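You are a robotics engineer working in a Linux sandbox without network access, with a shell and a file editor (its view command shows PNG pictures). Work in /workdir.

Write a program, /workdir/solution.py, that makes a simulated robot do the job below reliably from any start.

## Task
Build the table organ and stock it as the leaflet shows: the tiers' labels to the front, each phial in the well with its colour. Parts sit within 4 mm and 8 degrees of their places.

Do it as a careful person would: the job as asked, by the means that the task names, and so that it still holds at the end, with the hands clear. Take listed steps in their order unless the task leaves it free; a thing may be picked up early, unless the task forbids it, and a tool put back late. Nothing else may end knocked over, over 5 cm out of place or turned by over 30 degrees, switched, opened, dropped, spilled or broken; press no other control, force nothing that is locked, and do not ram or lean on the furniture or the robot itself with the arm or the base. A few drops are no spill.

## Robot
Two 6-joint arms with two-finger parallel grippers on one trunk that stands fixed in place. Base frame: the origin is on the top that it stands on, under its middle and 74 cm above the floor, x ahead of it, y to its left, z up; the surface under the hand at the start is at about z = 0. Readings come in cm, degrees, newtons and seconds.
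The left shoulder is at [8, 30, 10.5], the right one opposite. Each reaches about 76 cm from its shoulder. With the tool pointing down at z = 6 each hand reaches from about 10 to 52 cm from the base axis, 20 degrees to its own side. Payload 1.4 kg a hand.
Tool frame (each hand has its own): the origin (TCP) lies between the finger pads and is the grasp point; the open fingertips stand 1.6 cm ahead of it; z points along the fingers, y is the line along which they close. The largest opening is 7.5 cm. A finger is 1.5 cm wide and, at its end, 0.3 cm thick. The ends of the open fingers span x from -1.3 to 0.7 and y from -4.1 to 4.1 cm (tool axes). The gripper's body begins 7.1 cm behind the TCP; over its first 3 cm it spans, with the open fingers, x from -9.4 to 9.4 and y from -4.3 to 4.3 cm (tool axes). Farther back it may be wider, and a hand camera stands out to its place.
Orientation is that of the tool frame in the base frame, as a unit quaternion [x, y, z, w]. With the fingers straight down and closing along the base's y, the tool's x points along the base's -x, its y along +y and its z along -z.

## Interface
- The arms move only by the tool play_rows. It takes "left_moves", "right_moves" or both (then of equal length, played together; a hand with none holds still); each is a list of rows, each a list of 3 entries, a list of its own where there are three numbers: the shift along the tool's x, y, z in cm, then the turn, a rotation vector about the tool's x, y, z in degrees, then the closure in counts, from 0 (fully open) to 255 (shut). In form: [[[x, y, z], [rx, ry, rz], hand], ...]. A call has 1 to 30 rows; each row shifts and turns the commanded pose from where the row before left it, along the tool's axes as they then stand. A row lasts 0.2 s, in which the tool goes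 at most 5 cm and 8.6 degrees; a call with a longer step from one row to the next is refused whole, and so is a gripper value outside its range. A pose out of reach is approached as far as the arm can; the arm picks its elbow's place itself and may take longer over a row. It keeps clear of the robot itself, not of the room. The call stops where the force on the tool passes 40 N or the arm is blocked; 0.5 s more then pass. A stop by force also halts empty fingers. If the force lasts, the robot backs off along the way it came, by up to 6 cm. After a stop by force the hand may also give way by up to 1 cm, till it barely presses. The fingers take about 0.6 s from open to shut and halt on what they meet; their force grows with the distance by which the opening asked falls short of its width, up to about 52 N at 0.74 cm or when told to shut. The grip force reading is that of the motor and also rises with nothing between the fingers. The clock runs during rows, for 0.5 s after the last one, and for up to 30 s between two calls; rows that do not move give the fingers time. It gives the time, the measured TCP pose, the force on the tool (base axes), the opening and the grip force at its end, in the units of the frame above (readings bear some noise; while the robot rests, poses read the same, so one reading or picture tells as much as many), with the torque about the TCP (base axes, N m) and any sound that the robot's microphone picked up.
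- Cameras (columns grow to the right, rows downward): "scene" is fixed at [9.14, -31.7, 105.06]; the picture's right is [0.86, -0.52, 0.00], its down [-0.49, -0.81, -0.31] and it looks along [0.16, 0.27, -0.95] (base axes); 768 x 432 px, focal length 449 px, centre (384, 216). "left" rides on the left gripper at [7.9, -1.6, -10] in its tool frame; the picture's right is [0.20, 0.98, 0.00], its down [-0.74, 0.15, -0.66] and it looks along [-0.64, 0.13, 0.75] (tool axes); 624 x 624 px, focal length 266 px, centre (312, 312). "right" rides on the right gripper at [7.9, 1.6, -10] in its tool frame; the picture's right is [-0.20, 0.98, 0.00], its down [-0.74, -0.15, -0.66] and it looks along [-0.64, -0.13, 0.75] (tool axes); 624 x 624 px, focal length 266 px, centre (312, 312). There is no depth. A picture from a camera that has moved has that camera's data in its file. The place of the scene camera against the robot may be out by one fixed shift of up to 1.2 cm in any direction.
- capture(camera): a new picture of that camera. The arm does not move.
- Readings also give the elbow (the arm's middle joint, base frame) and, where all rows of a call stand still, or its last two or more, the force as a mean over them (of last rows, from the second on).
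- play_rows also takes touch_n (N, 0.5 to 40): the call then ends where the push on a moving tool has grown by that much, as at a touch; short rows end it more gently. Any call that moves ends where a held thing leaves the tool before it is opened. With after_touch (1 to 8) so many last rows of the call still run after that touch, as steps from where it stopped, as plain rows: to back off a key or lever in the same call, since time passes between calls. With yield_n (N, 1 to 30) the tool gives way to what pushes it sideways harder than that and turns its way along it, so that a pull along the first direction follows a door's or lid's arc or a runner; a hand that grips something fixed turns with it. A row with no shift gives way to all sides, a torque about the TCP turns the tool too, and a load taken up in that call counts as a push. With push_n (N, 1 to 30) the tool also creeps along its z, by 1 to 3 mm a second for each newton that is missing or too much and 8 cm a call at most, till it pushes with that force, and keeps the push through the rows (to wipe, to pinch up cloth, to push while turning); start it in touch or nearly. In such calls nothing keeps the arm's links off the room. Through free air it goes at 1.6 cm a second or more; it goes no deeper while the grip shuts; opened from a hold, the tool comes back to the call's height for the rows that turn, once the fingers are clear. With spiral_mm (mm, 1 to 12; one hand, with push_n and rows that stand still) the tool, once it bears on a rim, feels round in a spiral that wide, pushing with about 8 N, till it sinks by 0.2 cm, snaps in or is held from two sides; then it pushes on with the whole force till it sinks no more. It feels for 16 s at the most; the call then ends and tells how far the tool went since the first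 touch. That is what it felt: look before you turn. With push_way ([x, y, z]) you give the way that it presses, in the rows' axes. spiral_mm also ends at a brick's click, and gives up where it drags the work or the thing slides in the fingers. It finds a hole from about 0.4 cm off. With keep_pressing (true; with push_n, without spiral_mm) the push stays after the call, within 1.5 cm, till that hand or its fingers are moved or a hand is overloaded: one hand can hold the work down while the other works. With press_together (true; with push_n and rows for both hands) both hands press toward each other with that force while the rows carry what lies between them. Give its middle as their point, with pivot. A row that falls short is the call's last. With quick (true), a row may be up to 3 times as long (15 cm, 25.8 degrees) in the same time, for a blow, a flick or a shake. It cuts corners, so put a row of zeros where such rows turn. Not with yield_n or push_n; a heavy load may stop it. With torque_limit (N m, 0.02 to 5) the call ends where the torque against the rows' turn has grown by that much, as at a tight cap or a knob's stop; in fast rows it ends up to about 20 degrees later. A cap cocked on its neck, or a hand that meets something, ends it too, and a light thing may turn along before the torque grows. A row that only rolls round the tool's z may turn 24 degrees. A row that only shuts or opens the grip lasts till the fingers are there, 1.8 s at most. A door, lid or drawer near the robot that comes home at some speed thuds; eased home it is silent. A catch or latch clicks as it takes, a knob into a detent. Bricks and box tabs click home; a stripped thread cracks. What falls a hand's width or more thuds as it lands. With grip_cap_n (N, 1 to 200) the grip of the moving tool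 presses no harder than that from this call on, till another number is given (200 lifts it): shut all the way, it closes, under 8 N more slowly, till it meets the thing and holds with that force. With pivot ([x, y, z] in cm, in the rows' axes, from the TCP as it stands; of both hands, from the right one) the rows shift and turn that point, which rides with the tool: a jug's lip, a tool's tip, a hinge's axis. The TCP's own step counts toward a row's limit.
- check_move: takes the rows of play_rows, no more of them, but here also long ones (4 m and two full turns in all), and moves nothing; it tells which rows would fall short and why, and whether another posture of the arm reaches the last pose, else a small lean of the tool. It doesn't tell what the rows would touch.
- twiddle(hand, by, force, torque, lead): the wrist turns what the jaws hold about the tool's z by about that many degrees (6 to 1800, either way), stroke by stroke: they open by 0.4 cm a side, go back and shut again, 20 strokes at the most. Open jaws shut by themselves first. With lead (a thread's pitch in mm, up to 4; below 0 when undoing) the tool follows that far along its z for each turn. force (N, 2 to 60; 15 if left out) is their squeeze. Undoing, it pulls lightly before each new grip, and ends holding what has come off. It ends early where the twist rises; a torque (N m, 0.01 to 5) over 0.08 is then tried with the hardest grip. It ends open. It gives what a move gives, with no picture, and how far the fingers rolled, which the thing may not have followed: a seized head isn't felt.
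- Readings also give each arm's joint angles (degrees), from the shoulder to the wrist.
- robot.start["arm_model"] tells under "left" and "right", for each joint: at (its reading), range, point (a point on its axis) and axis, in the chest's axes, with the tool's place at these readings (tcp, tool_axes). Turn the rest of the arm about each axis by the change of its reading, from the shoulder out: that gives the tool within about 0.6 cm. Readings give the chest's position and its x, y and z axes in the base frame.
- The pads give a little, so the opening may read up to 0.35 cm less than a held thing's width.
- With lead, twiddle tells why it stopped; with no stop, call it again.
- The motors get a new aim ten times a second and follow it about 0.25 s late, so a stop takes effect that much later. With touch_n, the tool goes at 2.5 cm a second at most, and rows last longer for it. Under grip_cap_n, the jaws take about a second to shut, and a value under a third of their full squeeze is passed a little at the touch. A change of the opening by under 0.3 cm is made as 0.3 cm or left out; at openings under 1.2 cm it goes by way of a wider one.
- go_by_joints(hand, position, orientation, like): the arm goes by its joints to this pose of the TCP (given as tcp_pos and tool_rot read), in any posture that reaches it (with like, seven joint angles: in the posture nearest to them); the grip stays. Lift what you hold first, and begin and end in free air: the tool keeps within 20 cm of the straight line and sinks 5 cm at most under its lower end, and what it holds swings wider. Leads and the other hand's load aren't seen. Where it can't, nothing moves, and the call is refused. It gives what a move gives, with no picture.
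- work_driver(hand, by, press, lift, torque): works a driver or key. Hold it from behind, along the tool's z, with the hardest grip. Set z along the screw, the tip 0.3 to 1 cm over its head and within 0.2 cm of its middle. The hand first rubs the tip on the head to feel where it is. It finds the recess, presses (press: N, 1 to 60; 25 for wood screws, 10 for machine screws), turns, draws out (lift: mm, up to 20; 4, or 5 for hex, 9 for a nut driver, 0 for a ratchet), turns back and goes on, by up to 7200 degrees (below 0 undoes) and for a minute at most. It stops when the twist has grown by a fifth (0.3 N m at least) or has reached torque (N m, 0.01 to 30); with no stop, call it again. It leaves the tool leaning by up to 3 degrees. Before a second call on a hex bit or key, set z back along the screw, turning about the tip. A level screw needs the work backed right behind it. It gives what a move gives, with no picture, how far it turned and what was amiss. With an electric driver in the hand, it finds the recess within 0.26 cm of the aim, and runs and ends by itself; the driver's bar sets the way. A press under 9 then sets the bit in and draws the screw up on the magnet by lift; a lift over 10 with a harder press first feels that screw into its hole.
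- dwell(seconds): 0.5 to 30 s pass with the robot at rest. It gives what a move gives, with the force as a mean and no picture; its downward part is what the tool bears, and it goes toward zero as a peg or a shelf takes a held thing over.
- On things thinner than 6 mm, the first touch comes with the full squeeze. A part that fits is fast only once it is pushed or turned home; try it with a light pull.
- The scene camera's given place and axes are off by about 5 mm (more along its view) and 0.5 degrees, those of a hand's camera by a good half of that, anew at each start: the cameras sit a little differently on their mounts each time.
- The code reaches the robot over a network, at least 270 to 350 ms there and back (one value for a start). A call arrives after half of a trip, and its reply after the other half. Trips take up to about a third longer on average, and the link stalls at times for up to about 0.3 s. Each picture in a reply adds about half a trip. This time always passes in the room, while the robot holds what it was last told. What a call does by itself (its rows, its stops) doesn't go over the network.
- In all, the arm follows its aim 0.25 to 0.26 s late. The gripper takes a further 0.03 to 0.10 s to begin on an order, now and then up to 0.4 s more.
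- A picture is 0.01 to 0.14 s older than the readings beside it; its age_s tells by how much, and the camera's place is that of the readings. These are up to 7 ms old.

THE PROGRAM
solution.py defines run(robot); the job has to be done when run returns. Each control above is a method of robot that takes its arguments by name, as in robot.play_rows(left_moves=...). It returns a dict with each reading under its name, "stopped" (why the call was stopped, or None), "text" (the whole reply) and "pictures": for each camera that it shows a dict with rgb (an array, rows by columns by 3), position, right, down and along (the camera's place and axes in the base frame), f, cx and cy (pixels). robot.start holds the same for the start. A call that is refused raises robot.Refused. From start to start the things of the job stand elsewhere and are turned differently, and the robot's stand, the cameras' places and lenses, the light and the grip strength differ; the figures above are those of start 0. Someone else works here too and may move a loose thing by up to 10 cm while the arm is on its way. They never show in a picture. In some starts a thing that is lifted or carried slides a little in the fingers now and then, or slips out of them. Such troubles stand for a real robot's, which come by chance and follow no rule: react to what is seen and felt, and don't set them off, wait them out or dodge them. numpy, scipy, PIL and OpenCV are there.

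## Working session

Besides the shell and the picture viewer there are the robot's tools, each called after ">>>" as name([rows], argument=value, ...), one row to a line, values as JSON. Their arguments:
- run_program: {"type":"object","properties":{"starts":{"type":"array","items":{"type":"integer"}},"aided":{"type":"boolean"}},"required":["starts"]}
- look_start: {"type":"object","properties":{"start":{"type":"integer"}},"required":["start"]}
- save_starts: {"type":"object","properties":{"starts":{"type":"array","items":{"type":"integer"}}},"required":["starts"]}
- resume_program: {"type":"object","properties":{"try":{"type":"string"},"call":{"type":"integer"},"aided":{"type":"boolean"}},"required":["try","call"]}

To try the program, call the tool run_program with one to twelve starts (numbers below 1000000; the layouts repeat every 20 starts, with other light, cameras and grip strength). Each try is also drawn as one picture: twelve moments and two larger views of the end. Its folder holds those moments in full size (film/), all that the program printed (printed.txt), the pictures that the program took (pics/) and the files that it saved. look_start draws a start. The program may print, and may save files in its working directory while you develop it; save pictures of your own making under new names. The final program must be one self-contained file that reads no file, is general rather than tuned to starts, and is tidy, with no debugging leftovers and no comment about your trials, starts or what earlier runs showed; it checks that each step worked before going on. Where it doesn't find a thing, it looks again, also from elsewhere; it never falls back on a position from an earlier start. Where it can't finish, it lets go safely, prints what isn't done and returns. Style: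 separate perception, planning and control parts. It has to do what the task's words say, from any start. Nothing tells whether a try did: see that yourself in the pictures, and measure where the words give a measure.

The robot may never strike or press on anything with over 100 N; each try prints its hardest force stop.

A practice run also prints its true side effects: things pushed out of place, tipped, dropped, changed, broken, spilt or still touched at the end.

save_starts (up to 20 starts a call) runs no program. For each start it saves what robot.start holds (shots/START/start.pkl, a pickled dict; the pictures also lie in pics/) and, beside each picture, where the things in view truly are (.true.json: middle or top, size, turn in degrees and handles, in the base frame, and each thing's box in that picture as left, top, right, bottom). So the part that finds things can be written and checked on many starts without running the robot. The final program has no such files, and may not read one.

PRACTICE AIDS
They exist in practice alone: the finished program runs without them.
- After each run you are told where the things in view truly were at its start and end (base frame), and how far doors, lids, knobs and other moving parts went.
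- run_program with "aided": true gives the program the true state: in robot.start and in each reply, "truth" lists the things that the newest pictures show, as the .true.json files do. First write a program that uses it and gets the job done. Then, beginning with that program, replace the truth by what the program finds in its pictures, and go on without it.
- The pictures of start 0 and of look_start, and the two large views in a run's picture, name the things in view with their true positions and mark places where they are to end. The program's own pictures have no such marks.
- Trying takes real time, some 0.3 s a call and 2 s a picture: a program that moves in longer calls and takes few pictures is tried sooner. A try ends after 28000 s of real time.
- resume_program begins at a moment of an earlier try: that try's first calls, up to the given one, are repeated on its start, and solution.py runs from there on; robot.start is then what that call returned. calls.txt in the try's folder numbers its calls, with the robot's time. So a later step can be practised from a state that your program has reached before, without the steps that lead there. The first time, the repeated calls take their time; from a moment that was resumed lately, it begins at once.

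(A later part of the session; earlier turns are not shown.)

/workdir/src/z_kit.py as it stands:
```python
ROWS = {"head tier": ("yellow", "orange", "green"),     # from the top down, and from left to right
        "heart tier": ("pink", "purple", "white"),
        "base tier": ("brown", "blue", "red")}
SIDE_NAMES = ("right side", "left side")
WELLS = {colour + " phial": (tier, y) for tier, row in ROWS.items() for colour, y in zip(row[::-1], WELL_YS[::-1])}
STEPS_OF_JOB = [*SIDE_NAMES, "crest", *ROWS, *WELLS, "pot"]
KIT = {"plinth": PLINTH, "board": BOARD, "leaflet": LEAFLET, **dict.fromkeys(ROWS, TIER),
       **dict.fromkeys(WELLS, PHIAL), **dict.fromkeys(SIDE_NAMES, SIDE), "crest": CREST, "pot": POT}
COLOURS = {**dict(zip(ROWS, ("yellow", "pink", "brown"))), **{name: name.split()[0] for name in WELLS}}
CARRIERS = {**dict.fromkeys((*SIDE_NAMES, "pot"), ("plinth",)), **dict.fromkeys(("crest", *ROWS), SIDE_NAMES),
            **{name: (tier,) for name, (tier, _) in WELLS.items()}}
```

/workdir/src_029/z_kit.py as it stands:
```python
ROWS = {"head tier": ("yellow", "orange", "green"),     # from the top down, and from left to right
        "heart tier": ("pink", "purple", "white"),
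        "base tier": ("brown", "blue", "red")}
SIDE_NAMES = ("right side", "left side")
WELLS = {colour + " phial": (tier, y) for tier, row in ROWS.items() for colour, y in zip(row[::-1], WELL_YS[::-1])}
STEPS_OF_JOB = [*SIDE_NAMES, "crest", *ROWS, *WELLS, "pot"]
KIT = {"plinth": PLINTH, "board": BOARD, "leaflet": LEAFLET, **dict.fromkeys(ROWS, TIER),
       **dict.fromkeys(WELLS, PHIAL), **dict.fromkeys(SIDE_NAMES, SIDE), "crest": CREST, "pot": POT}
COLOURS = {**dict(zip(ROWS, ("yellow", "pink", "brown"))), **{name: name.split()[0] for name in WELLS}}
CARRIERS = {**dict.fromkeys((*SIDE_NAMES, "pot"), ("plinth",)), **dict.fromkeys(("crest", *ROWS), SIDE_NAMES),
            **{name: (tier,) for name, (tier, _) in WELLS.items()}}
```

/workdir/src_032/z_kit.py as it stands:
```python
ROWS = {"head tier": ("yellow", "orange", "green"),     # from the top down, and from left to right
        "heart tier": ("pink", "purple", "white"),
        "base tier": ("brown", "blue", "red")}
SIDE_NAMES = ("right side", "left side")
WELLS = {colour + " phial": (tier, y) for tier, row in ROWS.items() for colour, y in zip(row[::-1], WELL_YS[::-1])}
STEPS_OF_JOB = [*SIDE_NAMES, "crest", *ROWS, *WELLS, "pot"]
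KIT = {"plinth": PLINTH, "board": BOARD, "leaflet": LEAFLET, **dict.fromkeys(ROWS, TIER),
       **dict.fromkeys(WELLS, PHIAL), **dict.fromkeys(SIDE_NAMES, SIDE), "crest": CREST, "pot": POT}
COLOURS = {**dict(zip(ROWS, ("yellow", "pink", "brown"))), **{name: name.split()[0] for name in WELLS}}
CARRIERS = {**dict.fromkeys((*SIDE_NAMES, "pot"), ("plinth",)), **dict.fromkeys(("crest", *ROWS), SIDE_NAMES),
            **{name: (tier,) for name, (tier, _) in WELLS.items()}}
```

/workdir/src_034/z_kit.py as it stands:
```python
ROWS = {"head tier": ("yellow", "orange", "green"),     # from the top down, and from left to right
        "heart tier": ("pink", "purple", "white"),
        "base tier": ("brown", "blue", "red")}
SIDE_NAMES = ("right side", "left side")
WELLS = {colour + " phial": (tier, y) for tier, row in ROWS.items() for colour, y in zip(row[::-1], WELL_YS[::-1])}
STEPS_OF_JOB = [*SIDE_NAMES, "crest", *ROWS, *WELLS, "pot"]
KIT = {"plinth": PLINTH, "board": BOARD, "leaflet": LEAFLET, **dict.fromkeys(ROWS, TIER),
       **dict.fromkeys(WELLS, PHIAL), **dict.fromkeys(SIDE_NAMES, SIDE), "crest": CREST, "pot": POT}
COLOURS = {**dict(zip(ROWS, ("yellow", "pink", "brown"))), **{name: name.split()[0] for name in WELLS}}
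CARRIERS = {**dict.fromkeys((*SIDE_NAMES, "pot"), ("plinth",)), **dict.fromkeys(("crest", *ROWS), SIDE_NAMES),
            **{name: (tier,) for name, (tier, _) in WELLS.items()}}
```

```bash
cd /workdir && ls && wc -l src/*.py && cat build.sh && ls runs | tail -20
```

```text
G.json
an.py
ba.py
ba2.py
build.sh
cc.py
cl.py
cm.py
cs.py
d1.py
db.py
db2.py
dev_solution.py
ed.py
es.py
g1.py
g2.py
g3.py
geo.py
gp.py
hg.py
hg2.py
ke.py
ke2.py
lb.py
lf.py
lg.sh
lib0.py
m.py
mock.py
np1.py
np2.py
ov.py
peek.py
pics
pm.py
pm2.py
pq.py
pq2.py
ps.py
q.py
rc.py
rl.py
rs.py
runs
sb.py
sd.py
shots
sm.sh
so.py
solution.py
src
src_011
src_012
src_016
src_021
src_022
src_025
src_029
src_032
src_034
src_shove
start0
sv.py
t1.py
ta.py
tab.py
tb.py
tf.py
tm.py
tp.py
tq.py
tr.py
ts.py
tt.py
v
vw.py
ways.py
wg.py
   106 src/a_geometry.py
   475 src/b_models.py
    96 src/c_world.py
   569 src/d_perception.py
   261 src/d_search.py
    40 src/dev_log.py
    11 src/dev_truth.py
   452 src/e_planning.py
   514 src/f_control.py
   138 src/g_job.py
    13 src/z_kit.py
  2675 total
#!/bin/bash
# build.sh [final | RUNPREFIX CALL]
cd /workdir/src
cat a_geometry.py b_models.py z_kit.py dev_log.py c_world.py d_perception.py $(ls d_search.py 2>/dev/null) e_planning.py f_control.py g_job.py > ../dev_solution.py
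cd ..
if [ "$1" = final ]; then grep -v '#DEV' dev_solution.py > solution.py; else cp dev_solution.py solution.py; fi
if [ -n "$2" ]; then python -c "
import glob;f=glob.glob('runs/$1*/state_$2.pkl')[0];open('solution.py','a').write('\nDEV_N=$2\nDEV_STATE='+repr(open(f,'rb').read())+'\n');print(f)"; fi
python -c "import solution"
030_start40
030_start43
030_start47
030_start62
030_start71
030_start77
031_start71
032_start22
032_start28
032_start31
032_start56
032_start79
032_start95
033_start22
034_start21
034_start25
034_start31
034_start37
034_start68
034_start74
```

```bash
cd /workdir && cat src/g_job.py
```

```text
# ======================================================================================
# The job
# ======================================================================================

class Job:
    """Seats the parts in the leaflet's order; after any trouble it looks again and plans anew."""

    MOST_TROUBLES = 12      # for one part
    MOST_MOVES = 90

    def __init__(self, robot):
        self.robot, self.world = robot, World(robot.start)
        self.driver = Driver(robot, self.world)
        self.scout = Scout(self.driver)
        self.troubles = dict.fromkeys(STEPS_OF_JOB, 0)
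        self.trouble_run = 0    # troubles since the last move that worked
        self.move = None
        self.inspected = False

    def to_do(self):
        """The parts that aren't seen to sit in their seats."""
        layout = self.world.layout()
        for name in STEPS_OF_JOB:
            thing = self.world[name]
            laden = any(is_seated(layout, other, 3, 25) for other in CARRIERS if name in CARRIERS[other])
            thing.seated = is_seated(layout, name, *((1.2, 12) if laden else (0.5, 8) if thing.seated else (0.4, 6)))
            thing.seated &= all(self.world[carrier].seated for carrier in CARRIERS[name] if carrier != "plinth")
        return [name for name in STEPS_OF_JOB if not self.world[name].seated]

    def free_hands(self):
        """Sets down what a failed move has left in a hand."""
        if self.move and self.move.arm.load:
            self.driver.park(self.move.arm.other)
            options = plan_set_down(self.world, self.move)
            if not options:
                raise Trouble(f"there is no place to set the {self.move.thing.name} down")
            log("SET DOWN", len(options), options[0].end.pose[:3, 3])  #DEV
            Delivery(self.driver, options[RANDOM.integers(np.clip(5 * self.trouble_run - 4, 1, len(options)))]).run()

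    def get_clear(self):
        """Lifts a hand that has lost its load away from where that fell."""
        if self.move and self.move.thing.fell_at is not None and self.driver.closure[self.move.arm] == 255:
            self.driver.work_fingers(self.move.arm, self.move.grip.opening)
            self.driver.rise(self.move.arm)

    def inspect(self):
        """Looks the finished organ over from the front."""
        self.driver.park(self.world.arms[0])
        points = np.vstack([carry(self.world[name].pose, KIT[name].points[::60]) for name in STEPS_OF_JOB])
        self.scout.view(points, 12)
        self.inspected = True

    def advance(self):
        """Does the next thing that has to be done. Returns False when nothing is left."""
        if not self.scout.surveyed:
            self.scout.survey(self.robot.start)
        self.free_hands()
        self.get_clear()
        self.scout.find_missing()
        self.world.sort_phials()
        names = self.to_do()
        dev_save(self)  #DEV
        if not names:
            if self.inspected:
                return False
            self.inspect()
            return True
        if set(SIDE_NAMES) <= set(names):
            sides = [self.world[name] for name in SIDE_NAMES]
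            across = [(inverse(self.world["plinth"].pose) @ side.pose)[Y, 3] for side in sides]
            self.world.rename(sides, SIDE_NAMES[::-1] if across[0] > across[1] else SIDE_NAMES)
        if names[0] in ROWS:
            self.scout.read_label(self.world[names[0]])
        step = plan_step(self.world, names, 1.5 * self.troubles[names[0]])
        if not step:
            self.world[names[0]].missed = True
            raise Trouble(f"there is no way to move the {names[0]}")
        self.scout.album, self.inspected = [], False
        if isinstance(step, Shove):
            log("MOVE SHOVE", step.thing.name, step.arm.name, step.touch[:3, 3], step.touch[:3, 2], step.way, len(step.poses) - 1)  #DEV
            self.move = None
            push_out(self.driver, step)
        else:
            self.move = step
            log("MOVE", step.thing.name, step.arm.name, step.grip.width, "final" if step.final else step.end.pose[:3, 3], "tilt", round(np.degrees(np.arccos(-step.grip.pose[2, 2]))), f"t={DEV['t']:.0f} rss={DEV.get('rss')}")  #DEV
            Pickup(self.driver, step).run()
            Delivery(self.driver, step).run()
        return True

    def work(self):
        for _ in range(self.MOST_MOVES):
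            try:
                if not self.advance():
                    return
                self.trouble_run = 0
            except Trouble as trouble:
                log("TROUBLE", trouble)  #DEV
                self.trouble_run += 1
                name = next((name for name in STEPS_OF_JOB if not self.world[name].seated), STEPS_OF_JOB[-1])
                self.troubles[name] += 1
                if self.troubles[name] > self.MOST_TROUBLES:
                    raise
            last = self.driver.last_picture
            if not self.scout.album and last and last.matched and all(t.fell_at is None for t in self.world.missing()):
                self.scout.album = [last]
        raise Trouble("it takes too many moves")

    def let_go(self):
        """The last resort: lowers a load till it rests on something, where it was taken if possible, and opens."""
        if self.move and self.move.arm.load:
            driver, (thing, arm, grip, start, *_) = self.driver, self.move
            with suppress(Trouble):
                driver.travel(arm, shift(z=3) @ start.pose @ grip.pose)
            height = carry(thing.pose, thing.shape.corners)[:, Z].min() if arm.load else 0
            driver.glide(arm, shift(z=-height) @ arm.tool(), 0.2, touch_n=6)
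            if arm.load:
                self.world.detach(thing, TUMBLED)
            driver.work_fingers(arm, grip.opening)
            driver.glide(arm, arm.tool() @ shift(*grip.away), 0.6)

    def withdraw(self):
        """Lets go of what is held, on a free place if at all possible, and takes both hands away."""
        for step in (self.free_hands, self.let_go, *(partial(self.driver.park, arm) for arm in self.world.arms * 2)):
            with suppress(Trouble):
                step()


def run(robot):
    job = Job(robot)
    job.scout.surveyed = dev_load(job)  #DEV
    try:
        job.work()
    except Trouble as trouble:
        print("Stopped:", trouble)
    job.withdraw()
    layout = job.world.layout()
    undone = [name for name in STEPS_OF_JOB if job.world[name].missed or not is_seated(layout, name, 0.5, 8)]
    print("Not done: " + ", ".join(undone) if undone else "The organ is built and stocked.")
```

```bash
cd /workdir && cat src/e_planning.py
```

```text
# ======================================================================================
# Planning
# ======================================================================================

# A part's pose, the way up from it, and how deep the part sits in its seat there.
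Stand = namedtuple("Stand", "pose lift depth", defaults=[(0, 0, 3), 0])
Move = namedtuple("Move", "thing arm grip start end final")   # start and end are stands
# The tool's pose at the touch, its way from there, and the part's pose after each cm.
Shove = namedtuple("Shove", "thing arm touch way poses")

OPEN = 7.5
FAR = 3.0           # gaps wider than this don't matter
DETOUR = 5.0        # the cost of a move as such
GOOD_PLAN = 13.0    # a plan this cheap is taken without looking further
NO_GRIP = 40.0      # what a place without any grip counts for after a shove
SHUT_IN = 9.0       # a part whose best grip costs more is hard to get at


class Space:
    """The table and a list of solids (shape, pose) that a hand has to keep off."""

    def __init__(self, solids):
        self.solids = []
        for shape, pose in solids:
            corners = carry(pose, shape.corners)
            self.solids.append((shape, inverse(pose), corners.min(0) - FAR, corners.max(0) + FAR))

    def gap(self, tools, balls):
        """The narrowest gap between the balls and the solids, for each tool pose."""
        points = carry(tools, balls[:, :3]).reshape(-1, 3)
        radii = np.tile(balls[:, 3], len(points) // len(balls))
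        lows = np.ascontiguousarray(points.T - radii, np.float32)
        highs = np.ascontiguousarray(points.T + radii, np.float32)
        gaps = np.minimum(lows[Z], FAR)
        for shape, back, low, high in self.solids:
            near = np.flatnonzero((lows[Z] < high[Z]) & (lows[Y] < high[Y]) & (highs[Y] > low[Y])
                                  & (lows[X] < high[X]) & (highs[X] > low[X]))
            if len(near):
                away = shape.distance(carry(back, points[near])) - radii[near]
                gaps[near] = np.minimum(gaps[near], away)
        return gaps.reshape(tools.shape[:-2] + (len(balls),)).min(-1)


def park_pose(arm):
    return tool_pose((26, -33 * arm.sign, 22), 0, 23)


def solids_of(layout, without=None):
    return [(KIT[name], pose) for name, pose in layout.items() if name != without]


def loose_things(layout, thing):
    """The table and all other things but the board."""
    return Space([solid for solid in solids_of(layout, thing.name) if solid[0] is not BOARD])


def space_for(world, arm, busy=()):
    """What the arm has to keep off at present."""
    other = arm.other
    solids = [(FIXTURES, np.eye(4)), (IDLE_HAND, other.tool())]
    if other.load:
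        solids += [(other.load.shape, other.load.pose), *((BUSY_HAND, tool) for tool in (other.tool(), *busy))]
    return Space(solids_of(world.layout()) + solids)


def space_in(layout, arm, name):
    """What the arm would have to keep off in this layout to move that part, with the other arm parked."""
    return Space(solids_of(layout, name) + [(FIXTURES, np.eye(4)), (IDLE_HAND, park_pose(arm.other))])


def across_sides(layout, x, z):
    """A pose midway between the same point of both sides, with its y axis through both."""
    right, left = (carry(layout[name], np.array([[x, 0, z]]))[0] for name in SIDE_NAMES)
    across = unit(left - right)
    forward = unit(np.cross(across, layout["plinth"][:3, Z]))
    return frame(np.c_[forward, across, np.cross(forward, across)], (left + right) / 2)


def seat_of(layout, name):
    """Where a part belongs, from the poses of the parts that carry it."""
    if name in SIDE_NAMES:
        channel = shift(CHANNEL_X, CHANNEL_Y * (2 * SIDE_NAMES.index(name) - 1), PLINTH_TOP)
        return Stand(layout["plinth"] @ channel, (0, 0, 3), CHANNEL_TOP - PLINTH_TOP)
    if name in ROWS:
        step = 2 - list(ROWS).index(name)
        return Stand(across_sides(layout, PIN_XS[step], STEPS[step][1]), (-1.2, 0, 3), PIN_HEIGHT)
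    if name in WELLS:
        tier, y = WELLS[name]
        return Stand(layout[tier] @ shift(0, y, WELL_FLOOR), (0, 0, 2.8), TIER_TOP - WELL_FLOOR)
    if name == "crest":
        return Stand(across_sides(layout, FORK_X, FORK_BOTTOM), (0, 0, 3.3), POST_TOP - FORK_BOTTOM)
    return Stand(layout["plinth"] @ shift(RING_X, 0, PLINTH_TOP), (0, 0, 2.4), RING_TOP - PLINTH_TOP)


def is_seated(layout, name, cm, degrees):
    """Whether a part is that near to its seat."""
    if not all(each in layout for each in (name, *CARRIERS[name])):
        return False
    shape, pose = KIT[name], layout[name]
    seat = nearest_twin(shape, seat_of(layout, name).pose, pose)
    return (length(carry(pose, shape.keys) - carry(seat, shape.keys)).max() < cm
            and np.degrees(length(twist_between(seat, pose)[3:])) < degrees)


def nearest_twin(shape, pose, near):
    """Of the poses that look the same as this one, the one that is turned most like near."""
    if shape.round:
        axes = pose[:3, :3].T @ near[:3, :3]
        return pose @ turn(Z, np.degrees(np.arctan2(axes[1, 0] - axes[0, 1], axes[0, 0] + axes[1, 1])))
    twins = pose @ shape.twins
    return twins[length(twist_between(twins, near)[:, 3:]).argmin()]


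def strain(arm, joints):
    """Cost of a posture: a stretched arm, a wrist bent far sideways, a joint near its end."""
    return ((np.maximum(60 - joints[..., 2], 0) / 15) ** 2 + ((joints[..., 4] - 90) / 35) ** 2
            + (np.maximum(10 - arm.linkage.margin(joints), 0) / 8) ** 2)


def arm_gaps(arm, space, joints, tools, balls):
    """The narrowest gap of the hand's balls, and that of the forearm."""
    links = arm.linkage.links(joints)[0]
    along = np.linspace(0, 1, 5)[:, None]
    forearm = links[..., 1:2, :] * (1 - along) + links[..., 2:3, :] * along
    places = (shift(*arm.linkage.foot) @ turn(Z, arm.sign * joints[..., :1])
              @ shift(forearm[..., 0], 0, forearm[..., 1]))
    return np.array([space.gap(tools, balls), space.gap(places, np.array([[0, 0, 0, 4.0]])).min(-1)])


def arm_gap(arm, space, joints, tools, balls):
    return arm_gaps(arm, space, joints, tools, balls).min(0)


def grip_costs(arm, space, shape, stand, grips):
    """For each grip of a part at this stand: its cost, and the twin pose that is best for it."""
    poses = stand.pose @ shape.twins
    tools = poses[:, None] @ np.array([grip.pose for grip in grips])
    aways = np.array([grip.away for grip in grips], float)
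    openings = np.array([grip.opening for grip in grips])
    costs = np.full(tools.shape[:2], np.inf)
    likely = (tools[..., Z, Z] < 0.1) & (tools[..., Z, 3] - 11 * tools[..., Z, Z] > 8)
    likely &= [grip.steady or not stand.depth for grip in grips]
    likely[likely] = arm.linkage.margin(arm.linkage.backward(tools[likely])) > -8
    for opening in set(openings):
        twin, grip = np.nonzero(likely & (openings == opening))
        if not len(twin):
            continue
        at, away = tools[twin, grip], aways[grip].T
        stops = np.stack([at, at @ shift(*away / 2), at @ shift(*away), shift(*stand.lift) @ at], 1)
        joints = arm.joints_for(stops, 1)
        fit = arm.linkage.margin(joints).min(1) > 1
        if not fit.any():
            continue
        balls = hand_balls(opening, arm.sign)
        own = Space([(shape, stand.pose)]).gap(at[fit], balls[balls[:, Z] < -1])
        gap = np.minimum(arm_gap(arm, space, joints[fit], stops[fit], balls).min(1), 2 * own)
        cost = strain(arm, joints[fit]).max(1) + (np.maximum(1.3 - gap, 0) / 0.5) ** 2
        costs[twin[fit], grip[fit]] = np.where(gap > 0.15, cost, np.inf)
    return costs.min(0) + [grip.cost / 2 for grip in grips], poses[costs.argmin(0)]


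def ease_of_grip(world, layout, name):
    """The cost of the best grip on a part in this layout."""
    shape = KIT[name]
    return min(grip_costs(arm, space_in(layout, arm, name), shape, Stand(layout[name]), shape.grips)[0].min()
               for arm in world.arms)


def free_stands(layout, thing, apart):
    """Clear places where a part can be set down: its racks, then random ones for each attitude in turn."""
    shape, board = thing.shape, layout["board"]
    loose = loose_things(layout, thing)
    low, high = BOARD.boxes[0, :, :2]
    rests, found = shape.rests[:1], []
    if thing.pose[Z, Z] < 0.7:
        alike = [rest for rest in shape.rests[1:] if rest[Z, :3] @ thing.pose[Z, :3] > 0.7 and not shape.round]
        rests = rests + alike + shape.stopovers
    for rest in rests:
        outline = carry(rest, shape.points[::len(shape.points) // 40]) * [1, 1, 0]
        x, y = RANDOM.uniform(low - (4, 12), high + (0, 12), (int(300 * shape.radius ** 2), 2)).T
        places = shift(x, y) @ turn(Z, 15 * RANDOM.integers(24, size=len(x)))
        rim = carry(places, outline)[..., :2]
        on_board = ((rim > low + 0.3) & (rim < high - 0.3)).all((1, 2))
        beside = ((rim < low - 1) | (rim > high + 1)).all(1).any(1) & (rim > low - (6, 16)).all((1, 2))
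        beside &= (rim < high + (0, 16)).all((1, 2))
        places = board @ (shift(z=-BOARD_TOP * beside) @ places)[on_board | beside]
        balls = np.c_[outline + [0, 0, 1.3], np.zeros(len(outline))]
        clear = Space(solids_of(layout, thing.name)).gap(places, balls) > 1.1
        clear &= loose.gap(shift(z=2) @ places, balls) > apart
        found.append(RANDOM.permutation(places[clear])[:250] @ rest)
    racks = [board @ rack for rack in shape.racks]
    return ([Stand(rack) for rack in racks if loose.gap(rack, shape.hull) > 0.9]
            + [Stand(pose) for some in zip_longest(*found) for pose in some if pose is not None])


def plan_move(world, thing, later=None, whim=0.0):
    """The next move that brings a part toward its seat, or None.

    Where no good grip serves both ends, the way leads over free places. With a later layout, the
    move only sets the part aside, where it can be taken on from then. Whim varies the choice of grip.
    """
    shape, name, now = thing.shape, thing.name, world.layout()
    layouts = [now, later] if later else [now]
    spaces = [[space_in(layout, arm, name) for arm in world.arms] for layout in layouts]
    whims = RANDOM.uniform(0, whim, (2, len(shape.grips)))
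    goal = seat_of(layouts[-1], name)
    start = Stand(thing.pose)
    if length(goal.pose[:3, 3] - thing.pose[:3, 3]) < goal.depth + 1:
        start = goal._replace(pose=thing.pose)
    stands, costs, poses, spare, batch = [], [], [], None, [start, goal]
    while True:
        for stand in batch:
            found = [[grip_costs(arm, space, shape, stand, shape.grips) for arm, space in zip(world.arms, pair)]
                     for pair in spaces]
            stands.append(stand)
            costs.append([[cost for cost, _ in pair] for pair in found])
            poses.append([pose for _, pose in found[0]])
        first, then = np.array(costs)[:, 0] + whims, np.array(costs)[:, -1]
        if not (np.isfinite(first[0]).any() and np.isfinite(then[1]).any()):
            return None
        legs = (then[:, None] + then[None]).min((2, 3)) + DETOUR
        to_goal = np.where(np.arange(len(stands)) == 1, 0, np.inf)
        for _ in range(3):
            to_goal = np.minimum(to_goal, (legs + to_goal).min(1))
        totals = (first[0] + first).min((1, 2)) + DETOUR + to_goal
        totals[:2 if later else 1] = np.inf
        if totals.min() <= GOOD_PLAN + whim + 0.15 * (len(stands) - 2) or len(stands) > 250:
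            break
        spare = free_stands(now, thing, 2.8 if later else 1.1) if spare is None else spare
        if not spare:
            break
        batch, spare = spare[:30], spare[30:]
    end = totals.argmin()
    if not np.isfinite(totals[end]):
        return None
    arm, grip = np.unravel_index((first[0] + first[end]).argmin(), first[0].shape)
    return Move(thing, world.arms[arm], shape.grips[grip], start._replace(pose=poses[0][arm][grip]),
                stands[end]._replace(pose=poses[end][arm][grip]), end == 1)


def pushes(thing):
    """Square pushes on a part: a point low on its rim, the way, and the part's pose after each cm."""
    shape, pose = thing.shape, thing.pose
    centre = carry(pose, shape.centre[None])[0]
    points, longest = carry(pose, shape.points) - centre, pose[:3, np.ptp(shape.corners, axis=0).argmax()]
    for angle, share in product((0, 90, 180, 270), (0, -0.5, 0.5, -0.85, 0.85)):
        axes = turn(Z, np.degrees(np.arctan2(longest[Y], longest[X])) + angle)[:3, :3]
        ahead, aside, height = (points @ axes).T
        lever = share * abs(aside).max()
        lane = abs(aside - lever) < 0.7
        rolls = shape.round and abs(longest[Z]) < 0.7 and angle % 180
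        if lane.any() and not rolls and not 0 < abs(lever) < 3.5:
            rear = lane & (ahead < ahead[lane].min() + 0.4)
            rim = centre + axes @ (ahead[rear].min(), lever, height[rear].min() + 0.35)
            spin = -np.degrees(lever / (lever ** 2 + np.mean(ahead ** 2 + aside ** 2)))
            cms = np.arange(min(14, 30 / (abs(spin) + 1e-6)))
            yield rim, axes[:, X], (shift(*(rim + np.outer(cms, axes[:, X])).T) @ turn(Z, spin * cms)
                                    @ shift(*-rim) @ pose)


def fingers_behind(arm, thing, rim, way):
    """Tool poses in easy reach at which the shut fingers, coming this way, meet a part squarely."""
    count, balls = 600, hand_balls(0, arm.sign)
    tools = shift(z=RANDOM.uniform(0, 0.2, count)) @ tool_pose(rim, *RANDOM.uniform(0, (360, 50), (count, 2)).T)
    tools = tools @ turn(Z, RANDOM.uniform(0, 360, count)) @ shift(z=-1.55)
    tools = tools[arm.linkage.margin(arm.linkage.backward(tools)) > 0][:120]
    tools = shift(*np.outer(way, np.arange(-4, 0.5, 0.25)))[:, None] @ tools
    points = carry(inverse(thing.pose) @ tools, balls[:, :3])
    gaps = (thing.shape.distance(points.reshape(-1, 3)).reshape(points.shape[:-1]) - balls[:, 3]).min(-1)
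    first, each = (gaps < 0.1).argmax(0), np.arange(gaps.shape[1])
    return tools[first, each][(first > 2) & (gaps[first - 3, each] > gaps[first, each] + 0.55)]


def plan_shove(world, layout, thing):
    """The cost of the shove that would bring a part to where it is easiest to grip, and that shove or None."""
    loose, board, best = loose_things(layout, thing), Space([(BOARD, layout["board"])]), (np.inf, None)
    for (rim, way, poses), arm in product(pushes(thing), world.arms):
        clear = in_work_area(poses[:, :3, 3])
        for space, lift in ((loose, 0.3), (board, 0.6)):
            gaps = space.gap(shift(z=lift) @ poses, thing.shape.hull)
            clear &= gaps > min(gaps[0] - 0.25, -0.05)
        poses, touches = poses[np.cumprod(clear) > 0][:-1], fingers_behind(arm, thing, rim, way)
        if len(poses) < 3 or not len(touches):
            continue
        stops = [shift(*-0.5 * way[:2], [4, 2, 1, 0]), shift(*np.outer(way, np.arange(len(poses))))]
        tools = np.concatenate(stops) @ touches[:, None]
        joints, balls = arm.joints_for(tools, 1), hand_balls(0, arm.sign)
        balls[:, 3] += np.clip(-0.15 * balls[:, Z], 0, 0.6)     # a pushing hand sways
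        gap = arm_gap(arm, space_in(layout, arm, thing.name), joints, tools, balls)
        costs = strain(arm, joints) / 2 + (np.maximum(0.9 - gap, 0) / 0.4) ** 2
        costs[(gap < 0.15) | (arm.linkage.margin(joints) < 1)] = np.inf
        costs = np.maximum.accumulate(costs, 1)[:, 4:]
        for cm in range(2, len(poses), 2):
            if costs[:, cm].min() < best[0]:
                ease = ease_of_grip(world, {**layout, thing.name: poses[cm]}, thing.name)
                shove = Shove(thing, arm, touches[costs[:, cm].argmin()], way, poses[:cm + 1])
                outward = np.diff(loose.gap(shift(z=1) @ poses[[0, cm]], thing.shape.hull))[0] > 0.3
                cost = costs[:, cm].min() + min(ease + cm / 6, NO_GRIP - cm / 2 if outward else np.inf)
                best = min(best, (cost, shove), key=lambda option: option[0])
    return best


def plan_room(world, thing, laters, stuck=True):
    """A shove, or a move that sets a neighbour aside, to make a part easier to grip; None if neither helps."""
    now = world.layout()
    ease, (cost, shove) = ease_of_grip(world, now, thing.name), plan_shove(world, now, thing)
    best = (cost + 3, shove) if stuck or cost + 3 < ease else (ease, None)
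    points = carry(thing.pose, thing.shape.hull[:, :3])
    apart = {name: KIT[name].distance(carry(inverse(now[name]), points)).min() for name in laters if name != thing.name}
    for name in sorted(apart, key=apart.get)[:3]:
        rest = {other: pose for other, pose in now.items() if other != name}
        eased = ease_of_grip(world, rest, thing.name)
        cost = 3 + min(eased if eased < ease else np.inf, 3 + plan_shove(world, rest, thing)[0])
        move = cost < best[0] and plan_move(world, world[name], laters[name])
        best = (cost, move) if move else best
    return best[1]


def plan_step(world, names, whim):
    """The next move or shove toward seating the first of these parts, or None.

    A later part that lies on its seat, or that would be shut in by then, is set aside first.
    """
    now, first = world.layout(), names[0]
    later, laters = dict(now), {}
    for name in names:
        laters[name] = dict(later)
        later[name] = seat_of(later, name).pose
    landing = shift(z=[0, 1.5, 3]) @ later[first]
    for name in names[:0:-1]:
        if Space([(KIT[name], now[name])]).gap(landing, KIT[first].hull).min() < 0:
            return plan_move(world, world[name], laters[name]) or plan_room(world, world[name], laters)
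    for name in names[1:]:
        if length(now[name][:2, 3] - now["plinth"][:2, 3]) < 24:
            cost = ease_of_grip(world, laters[name], name)
            if cost > SHUT_IN and ease_of_grip(world, now, name) < cost - 3:
                move = plan_move(world, world[name], laters[name])
                if move:
                    return move
    move = plan_move(world, world[first], whim=whim)
    return move if move and whim < 5 else plan_room(world, world[first], laters, not move) or move


def can_deliver(world, move):
    """Whether the hand reaches the end of its move, and is clear there, with the part as it is held now."""
    thing, arm = move.thing, move.arm
    tool = move.end.pose @ inverse(thing.local)
    joints = arm.joints_for(tool)
    balls = hand_balls(move.grip.opening, arm.sign)
    gap = arm_gap(arm, space_in(world.layout(), arm, thing.name), joints, tool, balls[balls[:, Z] < -1])
    return arm.linkage.margin(joints) > -1 and gap > 0


def plan_set_down(world, move):
    """Moves that would take the held part of a failed move out of the hand, best first.

    If it can't be set down level as it is held now, the hand goes where it would have gone with a true grip.
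    """
    thing, arm, shape, layout = move.thing, move.arm, move.thing.shape, world.layout()
    space = space_in(layout, arm, thing.name)
    stands = [move.start._replace(depth=0), *free_stands(layout, thing, 1.1)[:150]]
    options = []
    for grip, extra in ((move.grip._replace(pose=inverse(thing.local)), 0), (move.grip, 50)):
        for stand in stands + [move.end] * (not extra):
            (cost,), (pose,) = grip_costs(arm, space, shape, stand, [grip])
            if cost < np.inf:
                held = pose @ grip.pose @ thing.local
                too_low = carry(pose, shape.corners)[:, Z].min() - carry(held, shape.corners)[:, Z].min()
                end = stand._replace(pose=shift(z=max(too_low, 0)) @ held)
                cost += extra + 5 * (stand is not stands[0]) + 30 * (stand is move.end)
                options.append((cost, move._replace(end=end, final=move.final and stand is move.end)))
    return [option for _, option in sorted(options, key=lambda option: option[0])]


def plan_path(arm, space, goal, balls, room):
    """Joint angles along a smooth path to the goal angles, with about this much room all round; or None."""
    start = arm.joints
    t = np.linspace(0, 1, 26)[:, None]
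    blend = np.hstack([(1 - t) ** 3, 3 * t * (1 - t) ** 2, 3 * t * t * (1 - t), t ** 3])
    ends = np.array([start, goal])
    first_gaps, last_gaps = arm_gaps(arm, space, ends, arm.tool(ends), balls).T[..., None, None]
    offsets = inverse(arm.linkage.forward(ends)) @ arm.tool(ends)
    offsets = nudge(offsets[0], t * twist_between(*offsets))
    least_margin = min(arm.linkage.margin(start), arm.linkage.margin(goal), 0)

    def judge(bends):
        knots = np.stack([0 * bends[:, 0] + start, bends[:, 0], bends[:, 1], 0 * bends[:, 0] + goal], 1)
        paths = blend @ knots
        tools = arm.linkage.forward(paths) @ offsets
        steps = length(np.diff(tools[..., :3, 3], axis=1)) + 0.15 * length(np.diff(paths, axis=1))
        gone = np.c_[np.zeros(len(paths)), np.cumsum(steps, 1)]
        needed = np.minimum(np.minimum(first_gaps + 0.15 * gone, last_gaps + 0.15 * (gone[:, -1:] - gone)), room)
        lacks = np.maximum(needed - arm_gaps(arm, space, paths, tools, balls), 0)
        lack, beyond = lacks.max(0), np.maximum(least_margin - arm.linkage.margin(paths), 0)
        cost = gone[:, -1] + 60 * (lack ** 2).sum(1) + 60 * lack.max(1) + 20 * beyond.sum(1)
        clear = (lacks < np.clip(0.6 * needed, 0.15, 1.3)).all((0, 2)) & (beyond.max(1) < 1)
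        return paths, cost, clear, lack.max(1)

    mean = np.array([start + (goal - start) / 3, start + 2 * (goal - start) / 3])
    paths, cost, clear, lack = judge(mean[None])
    if clear[0] and lack[0] < 0.15:
        return paths[0]
    best = (cost[0], paths[0]) if clear[0] else (np.inf, None)
    scale = np.tile([6.0, 14, 14, 14, 8, 10], (2, 1))
    mean = mean + [0, -8, -6, 0, 0, 0]
    for attempt in range(14):
        bends = mean + scale * RANDOM.normal(size=(40, 2, 6))
        bends[0] = mean
        paths, cost, clear, lack = judge(bends)
        for i in np.flatnonzero(clear):
            best = min(best, (cost[i], paths[i]), key=lambda path: path[0])
        if (clear & (lack < 0.25)).any() and attempt >= 1 or best[1] is not None and attempt >= 5:
            break
        elite = bends[np.argsort(cost)[:7]]
        mean, scale = elite.mean(0), 0.5 * scale + 0.55 * elite.std(0)
    return best[1]


def plan_view(world, arms, points, floor, normals=None, busy=()):
    """The arm and its clear tool pose, above the floor, that show the points best; or None.

    With normals, the points lie on faces, which are to be seen squarely. Busy are poses
    that the other hand is going to take.
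    """
    best = (0, None)
    for arm in arms:
        count, balls = 800, hand_balls(max(arm.width, 4), arm.sign)
        aims = points[RANDOM.integers(len(points), size=count)]
        distance = RANDOM.uniform(18, 36, count)
        sight = arm.mount[:3, 3] + distance[:, None] * (arm.mount[:3, :3] @ unit(np.array([0, -0.35, 1])))
        tools = tool_pose(aims.T, RANDOM.uniform(-110, 110, count), RANDOM.uniform(0, 60, count))
        tools = tools @ shift(*-sight.T)
        joints = arm.joints_for(tools, 1)
        costs = strain(arm, joints) + length(joints - arm.joints) / 80
        lowest = (carry(tools, balls[:, :3])[..., Z] - balls[:, 3]).min(1)
        fit = np.flatnonzero((arm.linkage.margin(joints) > 4) & (lowest > floor) & (costs < 7))
        if len(fit):
            space = space_for(world, arm, busy) if arm.other.load else space_in(world.layout(), arm, None)
            fit = fit[arm_gap(arm, space, joints[fit], tools[fit], balls) > 0.95 * FAR][:40]
        view = View(arm)
        if not arm.other.load:
            view.other_hand = park_pose(arm.other)
        for i in fit:
            view.camera = tools[i] @ arm.mount
            rays = view.camera[:3, 3] - points
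            worth = world.visible(view, points) / np.maximum(length(rays), 25)
            if normals is not None:
                worth *= np.clip((unit(rays) * normals).sum(1), 0, 0.6)
            best = max(best, (worth.sum() / (1 + costs[i] / 8), (arm, tools[i])), key=lambda option: option[0])
    return best[1]
```

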